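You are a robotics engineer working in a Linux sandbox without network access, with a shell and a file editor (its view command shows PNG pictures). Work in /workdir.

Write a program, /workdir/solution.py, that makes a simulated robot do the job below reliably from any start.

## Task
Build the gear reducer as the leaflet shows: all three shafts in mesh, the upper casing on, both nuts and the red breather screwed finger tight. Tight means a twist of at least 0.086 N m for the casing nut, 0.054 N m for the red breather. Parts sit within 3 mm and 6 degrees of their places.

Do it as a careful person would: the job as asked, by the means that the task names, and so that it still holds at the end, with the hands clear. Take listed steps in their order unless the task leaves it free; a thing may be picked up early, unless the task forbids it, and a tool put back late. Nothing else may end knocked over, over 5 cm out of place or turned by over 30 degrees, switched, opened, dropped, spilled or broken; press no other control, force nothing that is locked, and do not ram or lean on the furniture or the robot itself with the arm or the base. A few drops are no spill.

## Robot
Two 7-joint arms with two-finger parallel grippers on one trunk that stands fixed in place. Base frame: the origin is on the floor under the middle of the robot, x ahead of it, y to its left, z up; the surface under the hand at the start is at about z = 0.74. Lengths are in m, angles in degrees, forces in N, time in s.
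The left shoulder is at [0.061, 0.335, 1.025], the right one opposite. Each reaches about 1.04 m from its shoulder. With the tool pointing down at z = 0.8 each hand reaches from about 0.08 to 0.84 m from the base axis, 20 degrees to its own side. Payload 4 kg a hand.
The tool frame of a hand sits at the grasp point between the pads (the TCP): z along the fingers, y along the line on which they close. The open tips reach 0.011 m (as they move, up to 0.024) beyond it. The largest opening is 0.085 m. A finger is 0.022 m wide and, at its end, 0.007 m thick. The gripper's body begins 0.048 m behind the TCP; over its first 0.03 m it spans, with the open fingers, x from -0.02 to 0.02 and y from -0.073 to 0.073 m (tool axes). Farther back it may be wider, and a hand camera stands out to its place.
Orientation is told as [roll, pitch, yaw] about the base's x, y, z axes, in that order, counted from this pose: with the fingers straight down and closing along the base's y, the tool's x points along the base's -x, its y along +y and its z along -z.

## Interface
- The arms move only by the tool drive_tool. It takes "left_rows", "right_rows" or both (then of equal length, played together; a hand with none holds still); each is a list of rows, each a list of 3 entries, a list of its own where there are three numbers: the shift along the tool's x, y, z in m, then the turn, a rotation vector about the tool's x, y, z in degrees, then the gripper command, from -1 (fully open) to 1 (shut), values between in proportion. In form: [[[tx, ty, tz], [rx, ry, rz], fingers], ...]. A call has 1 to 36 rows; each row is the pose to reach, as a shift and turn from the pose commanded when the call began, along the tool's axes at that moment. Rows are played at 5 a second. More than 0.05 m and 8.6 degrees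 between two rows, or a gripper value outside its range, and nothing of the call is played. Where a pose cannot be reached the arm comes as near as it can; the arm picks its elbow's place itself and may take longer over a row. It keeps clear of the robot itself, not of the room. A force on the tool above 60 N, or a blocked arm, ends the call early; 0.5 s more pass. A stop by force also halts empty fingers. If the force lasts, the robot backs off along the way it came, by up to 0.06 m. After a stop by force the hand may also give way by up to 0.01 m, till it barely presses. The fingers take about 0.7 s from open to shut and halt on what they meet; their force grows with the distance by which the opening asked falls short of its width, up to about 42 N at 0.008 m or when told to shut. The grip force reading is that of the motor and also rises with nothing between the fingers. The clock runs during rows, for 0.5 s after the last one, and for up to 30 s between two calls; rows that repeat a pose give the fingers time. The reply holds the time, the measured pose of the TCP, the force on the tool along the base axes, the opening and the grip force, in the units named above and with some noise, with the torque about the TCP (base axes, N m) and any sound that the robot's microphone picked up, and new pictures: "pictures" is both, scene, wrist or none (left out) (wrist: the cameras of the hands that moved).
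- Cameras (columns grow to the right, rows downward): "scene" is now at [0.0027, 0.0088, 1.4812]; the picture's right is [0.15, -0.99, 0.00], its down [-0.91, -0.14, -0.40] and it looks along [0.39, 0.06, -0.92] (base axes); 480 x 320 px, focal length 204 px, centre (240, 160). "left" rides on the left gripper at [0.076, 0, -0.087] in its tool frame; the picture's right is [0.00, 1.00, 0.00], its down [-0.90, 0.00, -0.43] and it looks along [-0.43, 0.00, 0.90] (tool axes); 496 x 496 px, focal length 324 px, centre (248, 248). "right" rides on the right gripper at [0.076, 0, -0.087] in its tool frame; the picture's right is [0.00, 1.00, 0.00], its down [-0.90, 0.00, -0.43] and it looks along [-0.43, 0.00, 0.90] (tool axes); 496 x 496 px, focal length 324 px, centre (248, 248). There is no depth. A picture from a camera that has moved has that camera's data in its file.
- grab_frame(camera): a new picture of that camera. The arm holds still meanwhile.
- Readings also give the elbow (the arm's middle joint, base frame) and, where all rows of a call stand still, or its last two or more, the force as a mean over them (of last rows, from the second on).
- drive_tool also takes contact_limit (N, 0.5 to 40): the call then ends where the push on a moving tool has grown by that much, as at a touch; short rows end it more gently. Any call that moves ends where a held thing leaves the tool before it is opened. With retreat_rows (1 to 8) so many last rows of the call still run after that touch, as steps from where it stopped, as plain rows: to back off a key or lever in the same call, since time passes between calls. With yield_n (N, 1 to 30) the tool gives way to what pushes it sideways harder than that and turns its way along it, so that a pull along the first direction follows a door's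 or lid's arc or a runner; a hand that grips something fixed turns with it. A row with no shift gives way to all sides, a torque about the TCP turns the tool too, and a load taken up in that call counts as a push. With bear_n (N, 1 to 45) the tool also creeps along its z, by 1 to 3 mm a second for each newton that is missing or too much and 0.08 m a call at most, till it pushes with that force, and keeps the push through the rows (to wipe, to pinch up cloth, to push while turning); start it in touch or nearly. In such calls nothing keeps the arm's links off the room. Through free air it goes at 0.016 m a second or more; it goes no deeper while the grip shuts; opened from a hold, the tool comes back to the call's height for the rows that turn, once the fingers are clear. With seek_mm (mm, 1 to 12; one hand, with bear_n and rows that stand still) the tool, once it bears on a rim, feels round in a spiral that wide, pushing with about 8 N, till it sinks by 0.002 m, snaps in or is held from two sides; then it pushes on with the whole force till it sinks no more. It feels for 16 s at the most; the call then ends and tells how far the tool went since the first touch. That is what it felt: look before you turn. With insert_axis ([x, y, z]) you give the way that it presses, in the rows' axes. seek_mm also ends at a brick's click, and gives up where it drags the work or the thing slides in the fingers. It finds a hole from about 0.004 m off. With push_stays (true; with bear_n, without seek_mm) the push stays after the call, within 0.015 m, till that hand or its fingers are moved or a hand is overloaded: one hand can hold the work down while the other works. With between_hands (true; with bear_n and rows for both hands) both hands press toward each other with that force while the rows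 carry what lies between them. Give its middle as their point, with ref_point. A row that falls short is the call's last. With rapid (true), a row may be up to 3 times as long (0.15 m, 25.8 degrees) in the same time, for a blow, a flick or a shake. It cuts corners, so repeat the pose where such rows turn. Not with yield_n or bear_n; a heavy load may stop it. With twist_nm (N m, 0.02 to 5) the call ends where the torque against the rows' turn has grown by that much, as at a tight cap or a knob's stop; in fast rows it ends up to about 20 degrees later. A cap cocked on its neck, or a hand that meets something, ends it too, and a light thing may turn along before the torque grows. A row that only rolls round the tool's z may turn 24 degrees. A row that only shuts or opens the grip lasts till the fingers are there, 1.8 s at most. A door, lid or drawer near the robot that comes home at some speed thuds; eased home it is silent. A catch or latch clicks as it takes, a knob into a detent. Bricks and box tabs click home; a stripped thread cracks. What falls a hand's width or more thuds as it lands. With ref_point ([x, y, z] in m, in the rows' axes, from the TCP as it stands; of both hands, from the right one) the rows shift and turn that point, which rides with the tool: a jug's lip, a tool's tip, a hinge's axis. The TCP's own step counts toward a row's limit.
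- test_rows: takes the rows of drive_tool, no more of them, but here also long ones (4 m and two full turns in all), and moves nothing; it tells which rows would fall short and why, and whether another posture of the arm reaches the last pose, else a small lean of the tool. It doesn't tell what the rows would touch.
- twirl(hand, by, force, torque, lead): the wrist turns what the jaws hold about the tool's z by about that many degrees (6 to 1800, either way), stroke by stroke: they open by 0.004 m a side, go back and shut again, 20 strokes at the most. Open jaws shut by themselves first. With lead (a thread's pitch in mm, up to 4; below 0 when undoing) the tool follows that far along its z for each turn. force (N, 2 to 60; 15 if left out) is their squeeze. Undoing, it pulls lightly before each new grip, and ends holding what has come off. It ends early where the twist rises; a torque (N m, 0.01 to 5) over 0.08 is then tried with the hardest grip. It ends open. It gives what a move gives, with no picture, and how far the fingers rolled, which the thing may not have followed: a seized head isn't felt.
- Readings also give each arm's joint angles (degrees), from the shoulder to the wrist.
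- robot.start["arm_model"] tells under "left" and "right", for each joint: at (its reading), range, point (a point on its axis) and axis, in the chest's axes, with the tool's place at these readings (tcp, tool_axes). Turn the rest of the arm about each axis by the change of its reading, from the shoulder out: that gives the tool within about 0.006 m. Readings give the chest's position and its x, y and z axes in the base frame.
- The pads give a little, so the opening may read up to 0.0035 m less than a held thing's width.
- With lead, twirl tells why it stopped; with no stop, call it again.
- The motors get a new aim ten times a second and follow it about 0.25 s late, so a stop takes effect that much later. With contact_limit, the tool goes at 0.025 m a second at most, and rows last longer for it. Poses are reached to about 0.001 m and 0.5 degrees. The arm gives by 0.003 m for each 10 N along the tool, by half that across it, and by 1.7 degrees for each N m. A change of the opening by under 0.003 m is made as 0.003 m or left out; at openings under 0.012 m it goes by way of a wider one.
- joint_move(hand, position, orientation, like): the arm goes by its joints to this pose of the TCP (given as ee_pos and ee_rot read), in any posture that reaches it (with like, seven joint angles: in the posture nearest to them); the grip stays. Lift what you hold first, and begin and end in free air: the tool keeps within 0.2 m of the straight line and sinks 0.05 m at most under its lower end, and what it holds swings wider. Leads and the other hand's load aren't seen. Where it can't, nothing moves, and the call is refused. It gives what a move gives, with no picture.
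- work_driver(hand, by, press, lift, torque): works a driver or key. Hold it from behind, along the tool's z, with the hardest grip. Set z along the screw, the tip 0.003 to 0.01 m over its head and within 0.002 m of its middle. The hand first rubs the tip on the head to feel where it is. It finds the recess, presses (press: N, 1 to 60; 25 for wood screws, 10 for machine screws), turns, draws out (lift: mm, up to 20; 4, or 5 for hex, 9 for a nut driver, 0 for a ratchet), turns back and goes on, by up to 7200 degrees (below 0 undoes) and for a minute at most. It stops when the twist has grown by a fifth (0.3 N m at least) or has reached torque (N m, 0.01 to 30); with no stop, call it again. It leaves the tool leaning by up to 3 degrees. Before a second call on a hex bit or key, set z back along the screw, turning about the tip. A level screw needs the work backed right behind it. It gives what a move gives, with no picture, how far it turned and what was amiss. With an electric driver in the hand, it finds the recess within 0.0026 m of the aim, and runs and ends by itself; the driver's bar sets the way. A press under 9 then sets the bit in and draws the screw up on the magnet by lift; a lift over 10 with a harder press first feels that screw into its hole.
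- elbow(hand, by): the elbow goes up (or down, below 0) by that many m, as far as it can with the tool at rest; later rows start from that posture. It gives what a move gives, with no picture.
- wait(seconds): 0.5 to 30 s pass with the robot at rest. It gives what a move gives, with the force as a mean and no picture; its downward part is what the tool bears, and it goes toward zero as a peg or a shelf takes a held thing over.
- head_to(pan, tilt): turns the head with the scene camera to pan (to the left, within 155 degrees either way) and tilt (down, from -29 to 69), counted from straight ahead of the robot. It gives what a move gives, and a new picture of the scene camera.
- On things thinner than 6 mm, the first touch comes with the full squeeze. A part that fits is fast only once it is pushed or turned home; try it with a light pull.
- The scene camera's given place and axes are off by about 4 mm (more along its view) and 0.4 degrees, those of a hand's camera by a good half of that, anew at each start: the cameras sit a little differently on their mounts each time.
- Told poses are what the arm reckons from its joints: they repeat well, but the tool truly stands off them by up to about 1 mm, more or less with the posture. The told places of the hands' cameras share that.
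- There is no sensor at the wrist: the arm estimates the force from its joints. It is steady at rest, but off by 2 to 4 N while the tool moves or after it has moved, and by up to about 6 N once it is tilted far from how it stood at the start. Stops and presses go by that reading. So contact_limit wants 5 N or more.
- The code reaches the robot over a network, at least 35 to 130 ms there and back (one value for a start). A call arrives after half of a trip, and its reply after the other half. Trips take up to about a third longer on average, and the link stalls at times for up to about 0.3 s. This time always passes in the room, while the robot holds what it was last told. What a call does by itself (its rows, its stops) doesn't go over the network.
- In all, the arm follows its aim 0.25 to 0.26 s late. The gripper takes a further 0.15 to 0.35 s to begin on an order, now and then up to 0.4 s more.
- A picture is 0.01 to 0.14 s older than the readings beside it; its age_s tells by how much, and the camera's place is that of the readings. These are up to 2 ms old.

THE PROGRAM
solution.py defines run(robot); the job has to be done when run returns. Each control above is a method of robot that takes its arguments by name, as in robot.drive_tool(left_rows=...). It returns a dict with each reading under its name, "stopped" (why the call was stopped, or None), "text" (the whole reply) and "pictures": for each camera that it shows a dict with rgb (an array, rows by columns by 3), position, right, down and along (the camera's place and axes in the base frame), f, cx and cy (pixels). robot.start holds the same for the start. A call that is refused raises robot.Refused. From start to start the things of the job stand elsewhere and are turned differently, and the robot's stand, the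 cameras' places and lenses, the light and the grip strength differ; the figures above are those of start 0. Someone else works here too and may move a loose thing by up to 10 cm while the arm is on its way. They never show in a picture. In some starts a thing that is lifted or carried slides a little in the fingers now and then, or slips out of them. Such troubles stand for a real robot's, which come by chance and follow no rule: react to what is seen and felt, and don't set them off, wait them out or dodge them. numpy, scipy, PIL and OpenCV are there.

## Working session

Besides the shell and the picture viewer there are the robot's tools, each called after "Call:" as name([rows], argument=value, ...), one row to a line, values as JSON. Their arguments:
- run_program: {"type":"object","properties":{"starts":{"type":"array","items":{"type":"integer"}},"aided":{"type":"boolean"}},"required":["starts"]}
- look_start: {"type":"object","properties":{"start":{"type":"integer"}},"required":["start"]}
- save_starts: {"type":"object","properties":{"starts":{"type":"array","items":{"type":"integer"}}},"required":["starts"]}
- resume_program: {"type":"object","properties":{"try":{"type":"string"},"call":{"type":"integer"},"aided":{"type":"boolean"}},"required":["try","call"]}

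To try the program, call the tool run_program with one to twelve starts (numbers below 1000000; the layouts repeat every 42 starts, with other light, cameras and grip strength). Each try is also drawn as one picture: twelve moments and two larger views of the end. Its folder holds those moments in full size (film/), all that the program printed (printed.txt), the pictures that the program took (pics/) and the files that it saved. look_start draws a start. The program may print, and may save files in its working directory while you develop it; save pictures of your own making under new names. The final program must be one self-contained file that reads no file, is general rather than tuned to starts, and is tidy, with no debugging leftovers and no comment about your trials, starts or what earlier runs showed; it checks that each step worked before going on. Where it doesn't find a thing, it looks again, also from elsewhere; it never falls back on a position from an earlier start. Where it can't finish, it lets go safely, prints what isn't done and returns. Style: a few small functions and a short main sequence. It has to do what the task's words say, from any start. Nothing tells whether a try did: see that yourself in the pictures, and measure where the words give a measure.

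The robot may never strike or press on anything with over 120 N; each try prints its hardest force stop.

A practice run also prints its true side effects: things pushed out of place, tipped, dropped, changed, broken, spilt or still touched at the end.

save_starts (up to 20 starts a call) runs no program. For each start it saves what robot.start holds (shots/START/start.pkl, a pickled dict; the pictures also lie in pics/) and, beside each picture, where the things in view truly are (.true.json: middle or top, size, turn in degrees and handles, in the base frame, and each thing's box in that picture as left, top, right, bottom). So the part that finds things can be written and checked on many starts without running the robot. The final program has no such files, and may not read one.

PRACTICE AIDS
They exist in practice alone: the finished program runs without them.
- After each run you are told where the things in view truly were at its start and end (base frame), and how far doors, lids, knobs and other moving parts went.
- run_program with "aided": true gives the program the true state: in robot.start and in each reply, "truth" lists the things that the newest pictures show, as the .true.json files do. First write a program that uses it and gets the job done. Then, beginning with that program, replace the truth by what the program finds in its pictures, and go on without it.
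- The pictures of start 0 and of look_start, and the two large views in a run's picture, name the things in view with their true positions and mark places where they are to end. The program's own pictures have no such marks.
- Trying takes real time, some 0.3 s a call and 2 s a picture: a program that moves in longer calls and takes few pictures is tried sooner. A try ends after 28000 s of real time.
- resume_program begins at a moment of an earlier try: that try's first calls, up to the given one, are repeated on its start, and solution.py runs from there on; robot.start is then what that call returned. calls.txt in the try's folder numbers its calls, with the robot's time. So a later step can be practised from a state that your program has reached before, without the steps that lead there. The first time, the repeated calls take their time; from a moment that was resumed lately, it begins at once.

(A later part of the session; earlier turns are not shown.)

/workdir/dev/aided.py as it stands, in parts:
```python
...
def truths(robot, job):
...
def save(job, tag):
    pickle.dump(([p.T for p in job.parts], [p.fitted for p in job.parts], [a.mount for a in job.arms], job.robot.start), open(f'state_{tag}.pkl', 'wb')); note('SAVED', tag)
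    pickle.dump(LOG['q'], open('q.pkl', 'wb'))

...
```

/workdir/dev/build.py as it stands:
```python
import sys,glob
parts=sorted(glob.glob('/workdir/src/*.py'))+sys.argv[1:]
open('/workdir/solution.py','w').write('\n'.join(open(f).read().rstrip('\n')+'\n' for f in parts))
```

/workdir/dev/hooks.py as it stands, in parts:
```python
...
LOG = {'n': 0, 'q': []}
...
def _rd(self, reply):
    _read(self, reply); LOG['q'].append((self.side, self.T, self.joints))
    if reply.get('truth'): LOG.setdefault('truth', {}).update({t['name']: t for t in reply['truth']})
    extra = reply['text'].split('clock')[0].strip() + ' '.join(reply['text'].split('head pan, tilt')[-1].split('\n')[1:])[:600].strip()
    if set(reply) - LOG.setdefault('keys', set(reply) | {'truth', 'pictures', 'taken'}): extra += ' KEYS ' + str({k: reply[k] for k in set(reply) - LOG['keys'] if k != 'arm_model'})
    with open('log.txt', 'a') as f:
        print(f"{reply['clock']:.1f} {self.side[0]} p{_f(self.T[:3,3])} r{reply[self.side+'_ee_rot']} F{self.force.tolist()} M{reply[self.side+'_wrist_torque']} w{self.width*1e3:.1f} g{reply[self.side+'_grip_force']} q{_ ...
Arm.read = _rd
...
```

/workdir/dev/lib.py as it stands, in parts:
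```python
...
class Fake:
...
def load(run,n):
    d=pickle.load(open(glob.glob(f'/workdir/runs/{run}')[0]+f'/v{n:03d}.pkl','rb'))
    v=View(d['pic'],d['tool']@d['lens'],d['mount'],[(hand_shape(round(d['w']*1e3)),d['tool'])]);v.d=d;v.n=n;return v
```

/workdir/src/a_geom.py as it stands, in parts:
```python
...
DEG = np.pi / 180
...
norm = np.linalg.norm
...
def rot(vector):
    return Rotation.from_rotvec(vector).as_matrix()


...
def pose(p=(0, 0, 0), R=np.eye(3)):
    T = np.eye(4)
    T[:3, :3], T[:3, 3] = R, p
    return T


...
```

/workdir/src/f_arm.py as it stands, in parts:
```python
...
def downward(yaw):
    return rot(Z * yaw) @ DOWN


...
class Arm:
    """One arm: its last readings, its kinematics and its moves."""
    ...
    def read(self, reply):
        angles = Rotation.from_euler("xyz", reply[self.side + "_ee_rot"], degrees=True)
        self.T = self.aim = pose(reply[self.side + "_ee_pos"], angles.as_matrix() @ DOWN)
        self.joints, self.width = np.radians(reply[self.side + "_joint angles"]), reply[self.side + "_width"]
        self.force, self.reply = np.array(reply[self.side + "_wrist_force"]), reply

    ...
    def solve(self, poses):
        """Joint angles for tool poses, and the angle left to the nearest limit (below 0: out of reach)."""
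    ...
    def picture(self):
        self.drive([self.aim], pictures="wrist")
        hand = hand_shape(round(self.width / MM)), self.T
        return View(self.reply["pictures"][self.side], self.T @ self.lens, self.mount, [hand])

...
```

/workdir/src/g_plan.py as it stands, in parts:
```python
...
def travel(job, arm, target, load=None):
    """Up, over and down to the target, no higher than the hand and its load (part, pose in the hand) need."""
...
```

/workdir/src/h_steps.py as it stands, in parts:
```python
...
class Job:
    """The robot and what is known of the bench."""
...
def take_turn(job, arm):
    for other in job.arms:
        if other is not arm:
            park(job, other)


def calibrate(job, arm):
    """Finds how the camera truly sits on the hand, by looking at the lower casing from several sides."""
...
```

```bash
cd /workdir; sed -n '5,200p' runs/011_start0/log.txt | cut -c1-520 | sed 's/ q\[[^]]*\]//'
```

```text
466.3 r p[376.9, -404.8, 884.0] r[0.0, -0.2, 180.0] F[-1.6, 1.7, 2.3] M[-0.32, -0.25, 0.08] w32.0 g0.1   KEYS {'right_mean force': [-1.43, 1.52, 2.2], 'left_mean force': [0.29, -0.27, -0.86], "right joints allow a turn about the tool's z of": [270.0, -250.0]}
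467.1 r p[376.9, -404.7, 883.9] r[0.0, -0.2, 179.9] F[-1.7, 1.7, 2.3] M[-0.33, -0.26, 0.06] w32.0 g0.2   KEYS {'right_mean force': [-1.65, 1.74, 2.3], 'left_mean force': [0.38, -0.32, -0.89], "right joints allow a turn about the tool's z of": [270.0, -250.0]}
# lock_on casing nut v[1] [344.5, -404.5, 744.0] z[-0.004, -0.059, 0.998] x[-0.957, -0.29, -0.021] moved [-0.2, 0.0, -0.4] s[0.57] [0.0s]
# best_plan casing nut right grip [344.5, -404.5, 765.9] z[0.0, 0.0, -1.0] x[-0.957, -0.291, 0.0] to [481.2, 41.8, 851.8] z[-0.0, 0.0, -1.0] x[-0.493, 0.87, 0.0] [0.2s]
472.1 r p[397.2, -390.9, 845.6] r[0.1, 0.0, -22.4] F[-2.1, -0.1, 1.6] M[0.13, -0.35, 0.17] w84.9 g0.0   KEYS {"right joints allow a turn about the tool's z of": [360.0, -80.0]}
474.1 r p[401.9, -387.0, 835.3] r[0.1, 0.0, 16.9] F[-2.2, 0.5, 0.5] M[-0.12, -0.33, -0.05] w84.9 g0.0   KEYS {'right_mean force': [-1.9, 0.15, 0.48], 'left_mean force': [0.03, 0.37, -1.11], "right joints allow a turn about the tool's z of": [360.0, -40.0]}
474.9 r p[401.9, -387.1, 835.4] r[0.1, 0.0, 16.9] F[-2.1, 0.5, 0.4] M[-0.12, -0.32, -0.06] w84.9 g0.1   KEYS {'right_mean force': [-2.14, 0.53, 0.49], 'left_mean force': [-0.02, 0.37, -1.1], "right joints allow a turn about the tool's z of": [360.0, -40.0]}
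476.1 r p[344.0, -404.3, 811.8] r[0.1, -0.1, 16.8] F[0.8, -0.1, 0.1] M[-0.27, 0.02, 0.0] w84.9 g0.0   KEYS {"right joints allow a turn about the tool's z of": [360.0, -40.0]}
476.9 r p[344.2, -404.0, 811.6] r[0.1, 0.0, 16.8] F[0.8, 0.0, 0.0] M[-0.28, 0.01, 0.0] w84.9 g0.0   KEYS {'right_mean force': [0.84, 0.03, 0.01], 'left_mean force': [0.12, 0.63, -0.94], "right joints allow a turn about the tool's z of": [360.0, -40.0]}
# lock_on casing nut v[2, 3] [345.2, -404.4, 744.5] z[-0.025, -0.006, 1.0] x[-0.198, -0.98, -0.011] moved [0.7, 0.0, 0.5] s[0.7, 0.68] [0.1s]
478.6 r p[345.4, -404.6, 786.2] r[0.2, 0.0, 19.3] F[0.2, 0.0, 1.9] M[-0.2, 0.02, 0.06] w28.8 g0.1   KEYS {"right joints allow a turn about the tool's z of": [360.0, -40.0]}
480.3 r p[345.7, -403.8, 765.8] r[0.2, 0.1, 19.3] F[-0.6, 0.1, 1.6] M[-0.1, -0.31, 0.19] w28.8 g0.1   KEYS {"right joints allow a turn about the tool's z of": [360.0, -40.0]}
482.1 r p[345.7, -404.9, 766.1] r[-0.3, 0.1, 19.3] F[-0.5, 0.8, 1.2] M[-0.23, -0.31, 0.17] w17.3 g41.8   KEYS {'right_mean force': [-0.49, 0.71, 1.25], 'left_mean force': [-0.08, -0.51, -0.09], "right joints allow a turn about the tool's z of": [360.0, -40.0]}
483.2 r p[346.2, -404.9, 786.2] r[-0.3, 0.1, 19.3] F[-1.4, 2.2, 0.5] M[-0.36, -0.4, 0.29] w17.3 g42.0   KEYS {"right joints allow a turn about the tool's z of": [360.0, -40.0]}
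484.0 r p[346.2, -404.9, 786.1] r[-0.3, 0.1, 19.3] F[-1.4, 2.3, 0.5] M[-0.36, -0.4, 0.29] w17.3 g42.0   KEYS {'right_mean force': [-1.44, 2.25, 0.47], 'left_mean force': [-0.06, -0.55, -0.06], "right joints allow a turn about the tool's z of": [360.0, -40.0]}
# in_hand casing nut v4 [0.5, 0.2, 21.0] z[-0.029, -0.004, -1.0] x[0.487, -0.873, -0.011] moved [0.1, -0.5, -0.7] [0.0, 1.8, -1.1] [0.0s]
488.6 r p[481.2, 41.4, 871.6] r[0.1, -0.1, -60.2] F[0.3, 0.0, 1.1] M[-0.08, 0.06, 0.05] w17.3 g41.8   KEYS {"right joints allow a turn about the tool's z of": [290.0, -140.0]}
489.4 r p[481.2, 41.3, 871.6] r[0.1, -0.1, -60.2] F[0.3, 0.0, 1.1] M[-0.09, 0.05, 0.05] w17.3 g41.4   KEYS {'right_mean force': [0.28, -0.02, 1.15], 'left_mean force': [0.1, 0.47, -0.33], "right joints allow a turn about the tool's z of": [290.0, -140.0]}
# in_hand casing nut v5 [0.8, 0.3, 20.7] z[-0.039, -0.016, -0.999] x[0.483, -0.876, -0.005] moved [0.3, 0.0, -0.4] [-0.7, 0.6, -0.2] [0.0s]
# aim base moved [-0.46, 1.15, 0.01] [0.0, -0.0, 0.52] [0.0s]
491.2 r p[479.7, 41.8, 854.1] r[0.1, -0.1, -60.7] F[-1.0, 1.7, 1.0] M[-0.34, -0.22, 0.22] w17.3 g42.0   KEYS {"right joints allow a turn about the tool's z of": [290.0, -140.0]}
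# goal [479.8, 42.9, 829.9] z[-0.0, -0.0, 1.0] x[0.001, -1.0, -0.0] [480.0, 42.1, 850.6] z[-0.0, 0.0, -1.0] x[-0.493, 0.87, 0.0]
493.5 r p[480.2, 41.9, 850.3] r[0.1, -0.1, -60.7] F[-1.9, 1.5, 1.5] M[-0.31, -0.37, 0.23] w17.3 g41.8 stopped in row 9 (right hand): the force on the tool changed by as much as was asked; the commanded pose now lies on the row's line, as far along as the tool got stopped in row 9 (right hand): the force on the tool changed by as much as was asked; the commanded pose now lies on the row's line, as far along as the tool got KEYS {'stopped in row 9 (right hand)': "the force
494.3 r p[480.2, 41.9, 850.3] r[0.1, -0.1, -60.7] F[-2.0, 1.4, 1.3] M[-0.3, -0.37, 0.22] w17.3 g41.9   KEYS {'right_mean force': [-1.88, 1.46, 1.3], 'left_mean force': [0.11, 0.47, -0.33], "right joints allow a turn about the tool's z of": [290.0, -140.0]}
# in_hand casing nut v6 [0.7, 0.2, 20.9] z[-0.038, -0.019, -0.999] x[0.49, -0.872, -0.002] moved [-0.1, -0.1, 0.3] [-0.2, -0.1, 0.5] [0.0s]
498.9 r p[479.7, 42.6, 849.7] r[0.0, -0.2, 149.3] F[-1.1, -2.6, 3.5] M[0.01, -0.33, 0.11] w16.8 g42.4   KEYS {"right joints allow a turn about the tool's z of": [140.0, -290.0]}
499.7 r p[479.7, 42.6, 849.7] r[0.0, -0.2, 149.3] F[-1.2, -2.8, 3.9] M[0.01, -0.33, 0.11] w16.8 g41.8   KEYS {'right_mean force': [-1.16, -2.76, 3.94], 'left_mean force': [0.1, 0.47, -0.33], "right joints allow a turn about the tool's z of": [140.0, -290.0]}
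# in_hand casing nut v7 [1.1, 0.3, 20.5] z[-0.045, 0.004, -0.999] x[0.493, -0.87, -0.026] moved [0.3, -0.0, -0.2] [1.2, 0.3, 0.7] [0.0s]
558.1 r p[479.5, 42.9, 846.3] r[0.1, -1.0, 149.4] F[-1.7, 1.4, 1.6] M[-0.27, -0.48, 0.12] w26.0 g0.0  fingers rolled: 720.0 strokes: 6 KEYS {'fingers rolled': 720.0, 'right_mean force': [-1.66, 1.52, 1.48], 'strokes': 6, 'left_mean force': [-0.35, -0.11, 1.09]}
558.8 r p[479.5, 42.9, 846.3] r[0.1, -1.0, 149.4] F[-1.7, 1.5, 1.6] M[-0.29, -0.48, 0.12] w26.0 g0.1   KEYS {'right_mean force': [-1.69, 1.49, 1.56], 'left_mean force': [-0.36, -0.1, 1.11], "right joints allow a turn about the tool's z of": [140.0, -280.0]}
620.5 r p[480.7, 42.1, 842.8] r[0.9, 0.2, 29.3] F[-0.9, -0.1, 2.3] M[0.04, -0.17, 0.24] w26.0 g0.1  fingers rolled: 840.0 strokes: 6 KEYS {'fingers rolled': 840.0, 'right_mean force': [-0.86, -0.06, 2.37], 'strokes': 6, 'left_mean force': [1.13, 0.44, -0.82]}
621.2 r p[480.7, 42.1, 842.8] r[0.9, 0.2, 29.3] F[-0.9, -0.1, 2.4] M[0.04, -0.18, 0.24] w26.0 g0.0   KEYS {'right_mean force': [-0.94, -0.08, 2.34], 'left_mean force': [1.12, 0.46, -0.82], "right joints allow a turn about the tool's z of": [20.0, -360.0]}
634.3 r p[480.5, 42.0, 842.3] r[0.8, 0.0, 30.2] F[-1.0, -0.1, 2.8] M[-0.21, -0.11, -0.01] w26.0 g0.1  fingers rolled: 60.0 strokes: 1 KEYS {'fingers rolled': 60.0, 'right_mean force': [-1.01, -0.04, 2.83], 'strokes': 1, 'left_mean force': [1.16, 0.43, -0.14]}
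635.0 r p[480.5, 42.0, 842.3] r[0.8, 0.0, 30.2] F[-0.9, 0.0, 2.8] M[-0.22, -0.11, -0.01] w26.0 g0.0   KEYS {'right_mean force': [-0.94, -0.02, 2.79], 'left_mean force': [1.15, 0.42, -0.14], "right joints allow a turn about the tool's z of": [20.0, -360.0]}
648.1 r p[480.6, 42.2, 841.7] r[0.8, -0.2, 31.1] F[-1.8, -0.8, 1.1] M[0.12, -0.37, 0.16] w26.0 g0.1  fingers rolled: 60.0 strokes: 1 KEYS {'fingers rolled': 60.0, 'right_mean force': [-1.77, -0.76, 1.12], 'strokes': 1, 'left_mean force': [0.91, 0.26, -0.31]}
648.9 r p[480.6, 42.2, 841.7] r[0.8, -0.2, 31.1] F[-1.8, -0.8, 1.1] M[0.1, -0.37, 0.15] w26.0 g0.0   KEYS {'right_mean force': [-1.77, -0.75, 1.1], 'left_mean force': [0.9, 0.24, -0.3], "right joints allow a turn about the tool's z of": [20.0, -360.0]}
662.2 r p[480.5, 42.1, 841.7] r[0.7, -0.3, 32.1] F[-2.0, -0.3, 1.2] M[-0.03, -0.22, -0.02] w26.0 g0.1  fingers rolled: 60.0 strokes: 1 KEYS {'fingers rolled': 60.0, 'right_mean force': [-2.0, -0.3, 1.2], 'strokes': 1, 'left_mean force': [0.91, 0.12, -0.33]}
662.9 r p[480.5, 42.1, 841.7] r[0.7, -0.3, 32.1] F[-2.1, -0.3, 1.1] M[-0.04, -0.23, -0.04] w26.0 g0.0   KEYS {'right_mean force': [-2.02, -0.3, 1.18], 'left_mean force': [0.91, 0.11, -0.33], "right joints allow a turn about the tool's z of": [20.0, -360.0]}
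676.0 r p[480.5, 42.9, 841.9] r[0.5, -0.4, 33.0] F[-0.3, -1.7, 0.5] M[0.12, -0.12, 0.28] w26.0 g0.1  fingers rolled: 60.0 strokes: 1 KEYS {'fingers rolled': 60.0, 'right_mean force': [-0.17, -1.69, 0.67], 'strokes': 1, 'left_mean force': [0.9, 0.13, -0.33]}
676.7 r p[480.5, 42.9, 841.9] r[0.5, -0.4, 33.0] F[-0.4, -1.8, 0.5] M[0.12, -0.14, 0.27] w26.0 g0.1   KEYS {'right_mean force': [-0.38, -1.77, 0.51], 'left_mean force': [0.88, 0.12, -0.32], "right joints allow a turn about the tool's z of": [20.0, -360.0]}
678.3 r p[480.4, 42.9, 841.9] r[0.5, -0.4, 33.0] F[-0.4, -1.8, 0.5] M[0.14, -0.13, 0.29] w32.4 g0.0   KEYS {'right_mean force': [-0.4, -1.8, 0.52], 'left_mean force': [0.89, 0.13, -0.31], "right joints allow a turn about the tool's z of": [20.0, -360.0]}
679.9 r p[479.8, 42.5, 886.2] r[0.5, -0.4, 33.0] F[0.9, -0.7, 0.8] M[0.04, -0.02, 0.05] w32.0 g0.0   KEYS {"right joints allow a turn about the tool's z of": [20.0, -360.0]}
680.7 r p[479.9, 42.4, 886.0] r[0.5, -0.4, 33.0] F[0.9, -0.7, 0.7] M[0.03, -0.01, 0.05] w32.0 g0.1   KEYS {'right_mean force': [0.89, -0.73, 0.77], 'left_mean force': [0.87, 0.12, -0.3], "right joints allow a turn about the tool's z of": [20.0, -360.0]}
# SAVED nut2
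685.7 r p[595.3, -347.5, 887.7] r[-0.1, -0.2, -179.9] F[-1.5, 0.0, 0.8] M[-0.07, -0.33, 0.29] w32.0 g0.1   KEYS {'right_mean force': [-1.65, -0.14, 1.0], 'left_mean force': [0.28, 1.08, 0.74], "right joints allow a turn about the tool's z of": [220.0, -210.0]}
686.5 r p[595.2, -347.4, 887.7] r[-0.1, -0.2, -179.9] F[-1.5, 0.0, 0.7] M[-0.06, -0.31, 0.28] w32.0 g0.1   KEYS {'right_mean force': [-1.48, 0.04, 0.69], 'left_mean force': [0.3, 1.07, 0.76], "right joints allow a turn about the tool's z of": [220.0, -210.0]}
# lock_on red breather v[15] [565.7, -352.0, 748.7] z[-0.664, 0.744, 0.075] x[-0.373, -0.243, -0.896] moved [-0.6, -0.2, -0.8] s[0.58] [0.0s]
# best_plan red breather right grip [547.3, -331.4, 766.2] z[0.471, -0.528, -0.707] x[-0.471, 0.528, -0.707] to [456.6, -390.1, 780.9] z[-0.492, 0.429, -0.758] x[-0.571, 0.498, 0.652] [0.2s]
691.6 r p[491.0, -419.2, 841.7] r[0.0, 0.0, -41.0] F[2.5, 0.4, 1.3] M[-0.19, 0.25, -0.08] w32.0 g0.1   KEYS {'right_mean force': [2.53, 0.3, 1.1], 'left_mean force': [0.3, -0.53, -0.68], "right joints allow a turn about the tool's z of": [360.0, -80.0]}
692.4 r p[491.1, -419.2, 841.8] r[0.0, 0.0, -41.0] F[2.5, 0.4, 1.2] M[-0.17, 0.24, -0.07] w32.0 g0.1   KEYS {'right_mean force': [2.48, 0.38, 1.26], 'left_mean force': [0.13, -0.63, -0.61], "right joints allow a turn about the tool's z of": [360.0, -80.0]}
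693.5 r p[445.1, -379.8, 817.0] r[0.0, 0.0, -41.1] F[-0.8, 0.2, 1.1] M[-0.18, -0.12, 0.12] w32.0 g0.1   KEYS {"right joints allow a turn about the tool's z of": [360.0, -90.0]}
694.3 r p[445.3, -380.1, 817.0] r[0.0, 0.0, -41.0] F[-0.7, 0.2, 1.0] M[-0.18, -0.11, 0.12] w32.0 g0.1   KEYS {'right_mean force': [-0.72, 0.15, 1.0], 'left_mean force': [0.07, -0.91, -0.79], "right joints allow a turn about the tool's z of": [360.0, -90.0]}
# lock_on plug block v[16, 17] [445.7, -379.5, 751.3] z[-0.002, 0.008, 1.0] x[0.001, -1.0, 0.008] moved [0.7, 0.5, -0.7] s[0.9, 0.75] [0.0s]
696.6 r p[596.9, -386.8, 841.7] r[-0.3, 0.1, -48.2] F[-1.6, 0.9, 0.9] M[-0.17, -0.18, 0.2] w85.1 g0.0   KEYS {'right_mean force': [-1.29, 0.44, 1.02], 'left_mean force': [0.26, -0.3, -0.74], "right joints allow a turn about the tool's z of": [350.0, -80.0]}
697.4 r p[596.9, -386.6, 841.7] r[-0.3, 0.0, -48.2] F[-1.5, 0.9, 1.0] M[-0.17, -0.17, 0.19] w85.1 g0.1   KEYS {'right_mean force': [-1.52, 0.86, 0.98], 'left_mean force': [0.27, -0.24, -0.78], "right joints allow a turn about the tool's z of": [350.0, -80.0]}
699.7 r p[526.4, -307.4, 798.2] r[0.2, -45.1, -48.4] F[0.9, 0.8, 1.6] M[-0.23, 0.04, -0.09] w85.1 g0.0   KEYS {"right joints allow a turn about the tool's z of": [350.0, -150.0]}
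700.5 r p[526.3, -307.4, 797.8] r[0.1, -45.0, -48.4] F[0.9, 1.0, 1.6] M[-0.23, 0.05, -0.1] w85.1 g0.1   KEYS {'right_mean force': [0.88, 0.92, 1.58], 'left_mean force': [1.2, 0.57, -0.04], "right joints allow a turn about the tool's z of": [350.0, -150.0]}
# lock_on red breather v[18, 19] [566.2, -352.1, 748.9] z[-0.68, 0.731, 0.045] x[-0.394, -0.314, -0.864] moved [0.4, -0.1, 0.2] s[0.58, 0.47] [0.1s]
702.2 r p[538.2, -321.4, 780.4] r[0.1, -45.0, -47.3] F[-1.6, 1.0, 0.7] M[-0.24, -0.16, 0.15] w32.4 g0.1   KEYS {"right joints allow a turn about the tool's z of": [360.0, -250.0]}
703.7 r p[547.7, -332.4, 766.2] r[0.1, -45.0, -47.3] F[-0.4, 2.9, 2.1] M[-0.3, 0.07, -0.03] w32.4 g0.0   KEYS {"right joints allow a turn about the tool's z of": [360.0, -170.0]}
705.3 r p[547.6, -332.2, 766.1] r[0.0, -45.0, -46.8] F[0.4, 2.4, 1.2] M[-0.25, 0.14, -0.13] w20.0 g41.6   KEYS {'right_mean force': [0.22, 2.51, 1.49], 'left_mean force': [0.88, 0.19, 0.32], "right joints allow a turn about the tool's z of": [360.0, -170.0]}
706.5 r p[547.7, -332.3, 786.2] r[0.0, -45.0, -46.8] F[1.2, 0.3, 0.1] M[-0.1, 0.08, -0.08] w20.0 g42.0   KEYS {"right joints allow a turn about the tool's z of": [360.0, -240.0]}
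707.3 r p[547.8, -332.2, 786.2] r[0.1, -45.0, -46.8] F[1.3, 0.3, 0.1] M[-0.11, 0.09, -0.09] w20.0 g41.5   KEYS {'right_mean force': [1.28, 0.29, 0.1], 'left_mean force': [0.87, 0.19, 0.31], "right joints allow a turn about the tool's z of": [360.0, -240.0]}
# in_hand red breather v20 [-6.5, -0.1, 29.9] z[0.68, 0.012, -0.733] x[0.64, -0.496, 0.586] moved [0.6, 0.0, -1.6] [0.1, -0.4, 0.6] [0.0s]
711.2 r p[456.7, -390.4, 806.3] r[0.2, 40.8, -40.8] F[-3.5, -2.1, 2.6] M[-0.24, -0.51, -0.24] w20.0 g42.5   KEYS {"right joints allow a turn about the tool's z of": [360.0, -70.0]}
712.0 r p[456.6, -390.2, 805.8] r[0.2, 40.9, -40.9] F[-3.5, -2.1, 2.7] M[-0.25, -0.52, -0.25] w20.0 g41.2   KEYS {'right_mean force': [-3.47, -2.1, 2.71], 'left_mean force': [0.07, -0.16, 0.21], "right joints allow a turn about the tool's z of": [360.0, -70.0]}
# in_hand red breather v21 [-6.2, -0.1, 29.7] z[0.66, 0.02, -0.751] x[0.663, -0.486, 0.569] moved [0.4, -0.0, -0.1] [-0.1, 1.6, 0.8] [0.0s]
# aim base moved [0.02, -0.04, -0.01] [-0.0, -0.0, -0.24] [0.0s]
713.8 r p[456.4, -389.5, 787.2] r[1.5, 41.5, -40.0] F[-2.1, -1.6, 2.3] M[-0.29, -0.44, 0.0] w20.0 g42.2   KEYS {"right joints allow a turn about the tool's z of": [360.0, -70.0]}
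714.5 r p[456.5, -389.6, 787.5] r[1.5, 41.4, -40.0] F[-2.2, -1.6, 2.3] M[-0.28, -0.46, 0.01] w20.0 g41.2   KEYS {'right_mean force': [-2.19, -1.62, 2.26], 'left_mean force': [0.08, -0.16, 0.2], "right joints allow a turn about the tool's z of": [360.0, -70.0]}
# in_hand red breather v22 [-6.0, -0.0, 29.8] z[0.653, 0.015, -0.757] x[0.669, -0.479, 0.568] moved [0.1, 0.1, 0.0] [-0.5, 0.5, 0.2] [0.0s]
717.1 r p[456.6, -389.6, 780.2] r[1.5, 41.7, -40.0] F[-2.0, -2.0, 6.9] M[-0.13, -0.32, -0.09] w20.0 g42.0   KEYS {"right joints allow a turn about the tool's z of": [360.0, -70.0]}
718.0 r p[456.7, -389.6, 780.2] r[1.5, 41.7, -40.0] F[-1.8, -2.0, 7.0] M[-0.12, -0.31, -0.08] w20.0 g41.7   KEYS {'right_mean force': [-1.82, -2.03, 6.97], 'left_mean force': [0.07, -0.12, 0.19], "right joints allow a turn about the tool's z of": [360.0, -70.0]}
# in_hand red breather v23 [-5.7, -0.1, 29.6] z[0.647, 0.022, -0.762] x[0.67, -0.494, 0.554] moved [0.4, -0.0, -0.2] [0.4, 1.0, -0.3] [0.0s]
720.0 r p[456.8, -389.7, 780.2] r[1.5, 41.7, -40.0] F[-1.4, -1.9, 2.4] M[-0.19, -0.41, -0.11] w32.4 g0.0   KEYS {'right_mean force': [-1.32, -1.84, 2.52], 'left_mean force': [0.07, -0.15, 0.2], "right joints allow a turn about the tool's z of": [360.0, -70.0]}
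721.5 r p[479.3, -409.8, 813.3] r[1.5, 41.6, -40.0] F[-2.2, -1.5, 2.1] M[0.03, -0.4, -0.37] w32.4 g0.1   KEYS {"right joints allow a turn about the tool's z of": [360.0, -60.0]}
# SAVED stand
# best_plan red breather right grip [445.5, -379.3, 780.7] z[0.0, 0.0, -1.0] x[-0.979, 0.206, 0.0] to [480.3, -72.2, 875.5] z[-0.0, 0.0, -1.0] x[-0.493, 0.87, 0.0] [0.1s]
724.8 r p[503.9, -391.5, 850.2] r[-0.2, 0.0, -11.9] F[-2.6, 1.3, 0.5] M[-0.19, -0.57, 0.13] w85.1 g0.0   KEYS {'right_mean force': [-2.97, 1.26, 0.04], 'left_mean force': [0.04, -0.62, -0.05], "right joints allow a turn about the tool's z of": [360.0, -60.0]}
725.6 r p[503.7, -391.5, 850.0] r[-0.2, 0.0, -11.8] F[-2.5, 1.1, 0.5] M[-0.15, -0.55, 0.14] w85.1 g0.1   KEYS {'right_mean force': [-2.49, 1.13, 0.62], 'left_mean force': [0.04, -0.62, -0.02], "right joints allow a turn about the tool's z of": [360.0, -60.0]}
726.8 r p[444.8, -379.1, 824.9] r[-0.2, 0.0, -11.8] F[-1.1, -0.4, 2.2] M[0.08, -0.29, 0.17] w85.1 g0.0   KEYS {"right joints allow a turn about the tool's z of": [360.0, -60.0]}
727.5 r p[445.2, -379.0, 824.8] r[-0.2, 0.0, -11.8] F[-1.2, -0.4, 2.2] M[0.08, -0.3, 0.17] w85.1 g0.0   KEYS {'right_mean force': [-1.17, -0.39, 2.23], 'left_mean force': [0.18, -0.57, -0.19], "right joints allow a turn about the tool's z of": [360.0, -60.0]}
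# lock_on red breather v[24, 25] [445.6, -379.1, 752.5] z[-0.025, 0.004, 1.0] x[-0.661, -0.751, -0.013] moved [0.1, 0.2, -1.4] s[0.75, 0.63] [0.1s]
728.6 r p[445.2, -379.0, 798.7] r[0.1, -0.1, -11.3] F[-0.9, -1.8, 2.0] M[0.37, -0.41, 0.23] w31.5 g0.1   KEYS {"right joints allow a turn about the tool's z of": [360.0, -60.0]}
730.2 r p[445.4, -379.2, 779.2] r[0.1, -0.1, -11.3] F[-0.1, -0.4, 2.1] M[0.13, -0.08, 0.29] w31.5 g0.1   KEYS {"right joints allow a turn about the tool's z of": [360.0, -60.0]}
731.8 r p[445.5, -379.2, 779.3] r[0.1, -0.1, -11.3] F[0.0, -0.4, 2.2] M[0.12, -0.08, 0.28] w19.6 g41.6   KEYS {'right_mean force': [-0.11, -0.38, 2.18], 'left_mean force': [0.62, -0.45, 0.37], "right joints allow a turn about the tool's z of": [360.0, -60.0]}
733.1 r p[446.2, -379.0, 799.3] r[0.1, -0.2, -11.3] F[-2.0, -0.4, 0.7] M[0.02, -0.33, 0.08] w19.6 g41.2   KEYS {"right joints allow a turn about the tool's z of": [360.0, -60.0]}
733.9 r p[446.1, -378.9, 798.9] r[0.1, -0.1, -11.3] F[-2.0, -0.5, 0.7] M[0.03, -0.35, 0.08] w19.6 g41.9   KEYS {'right_mean force': [-1.95, -0.45, 0.68], 'left_mean force': [0.58, -0.47, 0.38], "right joints allow a turn about the tool's z of": [360.0, -60.0]}
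# in_hand red breather v26 [-0.6, 0.3, 27.3] z[0.02, 0.0, -1.0] x[0.502, -0.865, 0.01] moved [-0.9, 0.2, 0.5] [-0.1, -1.2, 0.3] [0.0s]
737.4 r p[480.8, -72.2, 895.2] r[0.0, -0.1, -60.7] F[-0.2, -1.5, 1.6] M[0.18, -0.34, -0.07] w19.6 g42.1   KEYS {'right_mean force': [0.06, -1.05, 1.18], 'left_mean force': [-0.13, -0.21, 0.03], "right joints allow a turn about the tool's z of": [310.0, -140.0]}
738.2 r p[480.8, -72.0, 895.4] r[0.1, -0.1, -60.7] F[-0.2, -1.3, 1.9] M[0.16, -0.31, -0.07] w19.6 g41.6   KEYS {'right_mean force': [-0.23, -1.3, 1.91], 'left_mean force': [-0.14, -0.2, 0.02], "right joints allow a turn about the tool's z of": [310.0, -140.0]}
# in_hand red breather v27 [-0.2, 0.3, 26.9] z[0.019, -0.006, -1.0] x[0.503, -0.864, 0.015] moved [0.4, 0.1, -0.4] [-0.4, 0.1, 0.1] [0.0s]
# aim base moved [-0.03, 0.94, -0.04] [-0.0, 0.0, 0.54] [0.0s]
739.8 r p[480.0, -71.0, 879.1] r[0.1, -0.1, -60.7] F[0.8, 0.7, 1.7] M[-0.08, -0.14, 0.1] w19.6 g42.2   KEYS {"right joints allow a turn about the tool's z of": [310.0, -140.0]}
# goal [480.4, -71.3, 848.7] z[0.0, 0.0, 1.0] x[0.001, -1.0, 0.0] [480.0, -71.3, 875.5] z[-0.0, 0.0, -1.0] x[-0.493, 0.87, 0.0]
741.3 r p[480.1, -71.5, 877.7] r[0.1, -0.1, -60.7] F[-0.7, -0.2, 1.4] M[-0.16, -0.26, 0.1] w19.6 g41.5 stopped in row 4 (right hand): the force on the tool changed by as much as was asked; the commanded pose now lies on the row's line, as far along as the tool got stopped in row 4 (right hand): the force on the tool changed by as much as was asked; the commanded pose now lies on the row's line, as far along as the tool got KEYS {'stopped in row 4 (right hand)': "the forc
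742.0 r p[479.9, -71.8, 877.5] r[0.1, -0.1, -60.7] F[-0.9, -0.1, 1.1] M[-0.18, -0.3, 0.09] w19.6 g42.0   KEYS {'right_mean force': [-0.97, -0.13, 1.07], 'left_mean force': [0.5, 0.16, 0.57], "right joints allow a turn about the tool's z of": [310.0, -140.0]}
# in_hand red breather v28 [0.3, 0.4, 26.2] z[0.017, -0.007, -1.0] x[0.5, -0.866, 0.014] moved [0.5, 0.0, -0.6] [-0.0, 0.1, -0.2] [0.0s]
746.7 r p[480.1, -71.8, 874.9] r[0.0, -0.4, 149.3] F[-3.9, -0.3, 4.7] M[-0.13, -0.29, 0.0] w19.6 g41.4   KEYS {"right joints allow a turn about the tool's z of": [160.0, -290.0]}
747.5 r p[480.1, -71.8, 874.9] r[0.0, -0.4, 149.3] F[-3.1, 0.5, 2.7] M[-0.2, -0.28, 0.02] w19.6 g41.7   KEYS {'right_mean force': [-3.46, 0.1, 3.63], 'left_mean force': [0.52, 0.04, 0.44], "right joints allow a turn about the tool's z of": [160.0, -290.0]}
# in_hand red breather v29 [-0.5, 0.1, 27.4] z[0.01, 0.011, -1.0] x[0.513, -0.858, -0.004] moved [-0.3, -0.3, 0.5] [1.0, 0.5, 0.7] [0.0s]
805.3 r p[480.2, -71.8, 872.1] r[0.4, -0.8, 149.3] F[-2.6, -0.5, 2.9] M[0.03, -0.55, 0.13] w29.2 g0.1  fingers rolled: 720.0 strokes: 6 KEYS {'fingers rolled': 720.0, 'right_mean force': [-2.47, -0.49, 2.84], 'strokes': 6, 'left_mean force': [0.81, 1.09, 0.18]}
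806.1 r p[480.2, -71.8, 872.1] r[0.4, -0.8, 149.3] F[-2.5, -0.5, 2.9] M[0.02, -0.56, 0.12] w29.2 g0.0   KEYS {'right_mean force': [-2.51, -0.49, 2.85], 'left_mean force': [0.83, 1.09, 0.17], "right joints allow a turn about the tool's z of": [160.0, -290.0]}
859.6 r p[479.4, -71.7, 869.7] r[0.4, -1.7, 164.4] F[-0.1, 1.3, 1.2] M[-0.16, -0.15, 0.07] w29.2 g0.0 the twist at the wrist rose to the torque asked for fingers rolled: 565.0 strokes: 6 stopped: the twist at the wrist rose to the torque asked for KEYS {'fingers rolled': 565.0, 'right_mean force': [-0.09, 1.25, 1.15], 'strokes': 6, 'left_mean force': [1.0, 1.16, -0.29]}
860.4 r p[479.4, -71.7, 869.7] r[0.4, -1.7, 164.4] F[-0.1, 1.3, 1.2] M[-0.17, -0.16, 0.07] w29.2 g0.1   KEYS {'right_mean force': [-0.05, 1.24, 1.16], 'left_mean force': [1.01, 1.16, -0.3], "right joints allow a turn about the tool's z of": [180.0, -270.0]}
872.1 r p[479.7, -71.8, 869.8] r[0.3, -1.8, 161.4] F[-1.3, 0.4, 2.8] M[-0.14, -0.25, 0.07] w29.7 g0.0 the twist at the wrist rose to the torque asked for fingers rolled: 2.0 strokes: 2 stopped: the twist at the wrist rose to the torque asked for KEYS {'fingers rolled': 2.0, 'right_mean force': [-1.39, 0.45, 2.76], 'strokes': 2, 'left_mean force': [0.88, 1.18, -0.46]}
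872.9 r p[479.7, -71.8, 869.8] r[0.3, -1.8, 161.4] F[-1.3, 0.4, 2.7] M[-0.14, -0.26, 0.07] w29.7 g0.0   KEYS {'right_mean force': [-1.32, 0.42, 2.76], 'left_mean force': [0.88, 1.21, -0.47], "right joints allow a turn about the tool's z of": [170.0, -270.0]}
884.9 r p[479.8, -71.8, 869.8] r[0.3, -1.9, 156.7] F[-0.3, 0.4, 0.7] M[-0.14, -0.1, -0.15] w29.9 g0.0 the twist at the wrist rose to the torque asked for fingers rolled: 2.0 strokes: 2 stopped: the twist at the wrist rose to the torque asked for KEYS {'fingers rolled': 2.0, 'right_mean force': [-0.41, 0.45, 0.72], 'strokes': 2, 'left_mean force': [0.74, 0.91, -0.51]}
885.6 r p[479.8, -71.8, 869.8] r[0.3, -1.9, 156.7] F[-0.3, 0.5, 0.7] M[-0.14, -0.11, -0.14] w29.9 g0.1   KEYS {'right_mean force': [-0.24, 0.43, 0.7], 'left_mean force': [0.74, 0.9, -0.51], "right joints allow a turn about the tool's z of": [170.0, -280.0]}
897.2 r p[479.5, -71.4, 870.0] r[0.7, -1.7, 145.0] F[-0.5, -1.2, 2.3] M[0.03, -0.17, 0.04] w29.9 g0.0 the twist at the wrist rose to the torque asked for fingers rolled: 3.0 strokes: 2 stopped: the twist at the wrist rose to the torque asked for KEYS {'fingers rolled': 3.0, 'right_mean force': [-0.52, -1.23, 2.31], 'strokes': 2, 'left_mean force': [0.98, 0.83, -0.27]}
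898.0 r p[479.5, -71.4, 870.0] r[0.7, -1.7, 145.0] F[-0.6, -1.3, 2.3] M[0.04, -0.19, 0.04] w29.9 g0.0   KEYS {'right_mean force': [-0.5, -1.25, 2.31], 'left_mean force': [0.97, 0.83, -0.26], "right joints allow a turn about the tool's z of": [160.0, -290.0]}
905.8 r p[480.9, -69.9, 870.0] r[1.8, -0.5, 85.3] F[-1.0, 0.0, 0.3] M[-0.01, -0.16, 0.04] w32.0 g0.0  fingers rolled: 60.0 strokes: 1 KEYS {'fingers rolled': 60.0, 'right_mean force': [-1.01, 0.24, 0.1], 'strokes': 1, 'left_mean force': [1.03, 0.37, -0.21]}
906.6 r p[480.9, -69.9, 870.1] r[1.8, -0.5, 85.3] F[-1.1, 0.0, 0.3] M[0.0, -0.18, 0.03] w32.0 g0.1   KEYS {'right_mean force': [-1.06, 0.03, 0.3], 'left_mean force': [1.03, 0.36, -0.21], "right joints allow a turn about the tool's z of": [100.0, -350.0]}
907.8 r p[480.9, -69.9, 870.1] r[1.8, -0.5, 85.3] F[-1.1, 0.0, 0.3] M[-0.01, -0.16, 0.04] w32.0 g0.1   KEYS {'right_mean force': [-1.08, 0.03, 0.3], 'left_mean force': [1.03, 0.35, -0.22], "right joints allow a turn about the tool's z of": [100.0, -350.0]}
909.3 r p[482.1, -70.8, 914.9] r[1.8, -0.5, 85.3] F[0.4, -0.1, 1.1] M[-0.14, -0.06, 0.02] w32.0 g0.1   KEYS {"right joints allow a turn about the tool's z of": [100.0, -350.0]}
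910.1 r p[482.1, -70.8, 915.0] r[1.8, -0.5, 85.3] F[0.4, 0.0, 1.0] M[-0.14, -0.07, 0.02] w32.0 g0.1   KEYS {'right_mean force': [0.4, -0.01, 1.04], 'left_mean force': [1.04, 0.39, -0.19], "right joints allow a turn about the tool's z of": [100.0, -350.0]}
# SAVED vent
```

```bash
cd /workdir; python3 - <<'E'
s=open('dev/hooks.py').read()
a=s.index("    if set(reply) - LOG");b=s.index("    with open('log.txt', 'a') as f:\n        print(f\"{reply")
s=s[:a]+s[b:]
s=s.replace("""{reply['stopped'] or ''} {extra}""","""{(reply['stopped'] or '')[:110]} {reply.get('fingers rolled', '')} {' '.join(l for l in reply['text'].split(chr(10)) if 'sound' in l or 'heard' in l or 'short' in l)}""")
open('dev/hooks.py','w').write(s)
E
cat > dev/main2.py <<'E'

def overhead(arm, point, yaw):
    R = downward(yaw) @ rot(Y * 25 * DEG)
    return pose(point - R @ arm.lens[:3, 3], R)

def run(robot):
    job = Job(robot); tr = truths(robot, job)
    for arm in job.arms:
        take_turn(job, arm)
        for x, y in ((0.35, 0.14), (0.63, 0.14), (0.63, 0.36), (0.63, 0.58), (0.35, 0.58), (0.35, 0.36)):
            try:
                travel(job, arm, overhead(arm, np.array((x, y * arm.sign, 1.08)), arm.sign * 90 * DEG))
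            except Failed as e: print(x, y, e)
            arm.picture()
        try: calibrate(job, arm)
        except Failed as e: print(e)
    save(job, 'cal')
E
python3 dev/build.py dev/hooks.py dev/aided.py dev/main2.py; python3 - <<'E'
exec(open('dev/lib.py').read())
a=Arm(Fake(0),'left')
R = downward(90*DEG) @ rot(Y * 25 * DEG);print((R@a.lens[:3,:3]).round(2))
P=[pose(np.array((x,y,1.08))-R@a.lens[:3,3],R) for x, y in ((0.35, 0.14), (0.63, 0.14), (0.63, 0.36), (0.63, 0.58), (0.35, 0.58), (0.35, 0.36))]
print(np.degrees(a.solve(P)[1]),[p[:3,3].round(2) for p in P])
for n in range(30):
    th={}
    for f in glob.glob(f'shots/{n}/pics/*.true.json'):
        for t in json.load(open(f))['things']: th[t['name'],tuple(t['centre'])]=t
    L=[t for t in th.values() if t['name']=='leaflet'][0];R=rot(Z*L['yaw']*DEG);out=[]
    for t in th.values():
        if t is not L and t['name']!='leaflet':
            q=(np.array(t['centre'])-L['centre'])@R;d=norm(np.maximum(abs(q[:2])-(0.21,0.0965),0));out.append((round(d,3),t['name']))
    print(n,L['centre'][:2],L['yaw'],min(out),end=' | ')
E
```

```text
[[-1.    0.   -0.  ]
 [ 0.    1.    0.01]
 [ 0.    0.01 -1.  ]]
[ 24.03008675  46.18244467  33.37235964 -66.56620156  32.88928821
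  32.58671891] [array([0.35, 0.17, 0.97]), array([0.63, 0.17, 0.97]), array([0.63, 0.39, 0.97]), array([0.63, 0.61, 0.97]), array([0.35, 0.61, 0.97]), array([0.35, 0.39, 0.97])]
0 [0.796, 0.038] -101.0 (np.float64(0.107), 'countershaft') | Traceback (most recent call last):
  File "<stdin>", line 10, in <module>
IndexError: list index out of range
```

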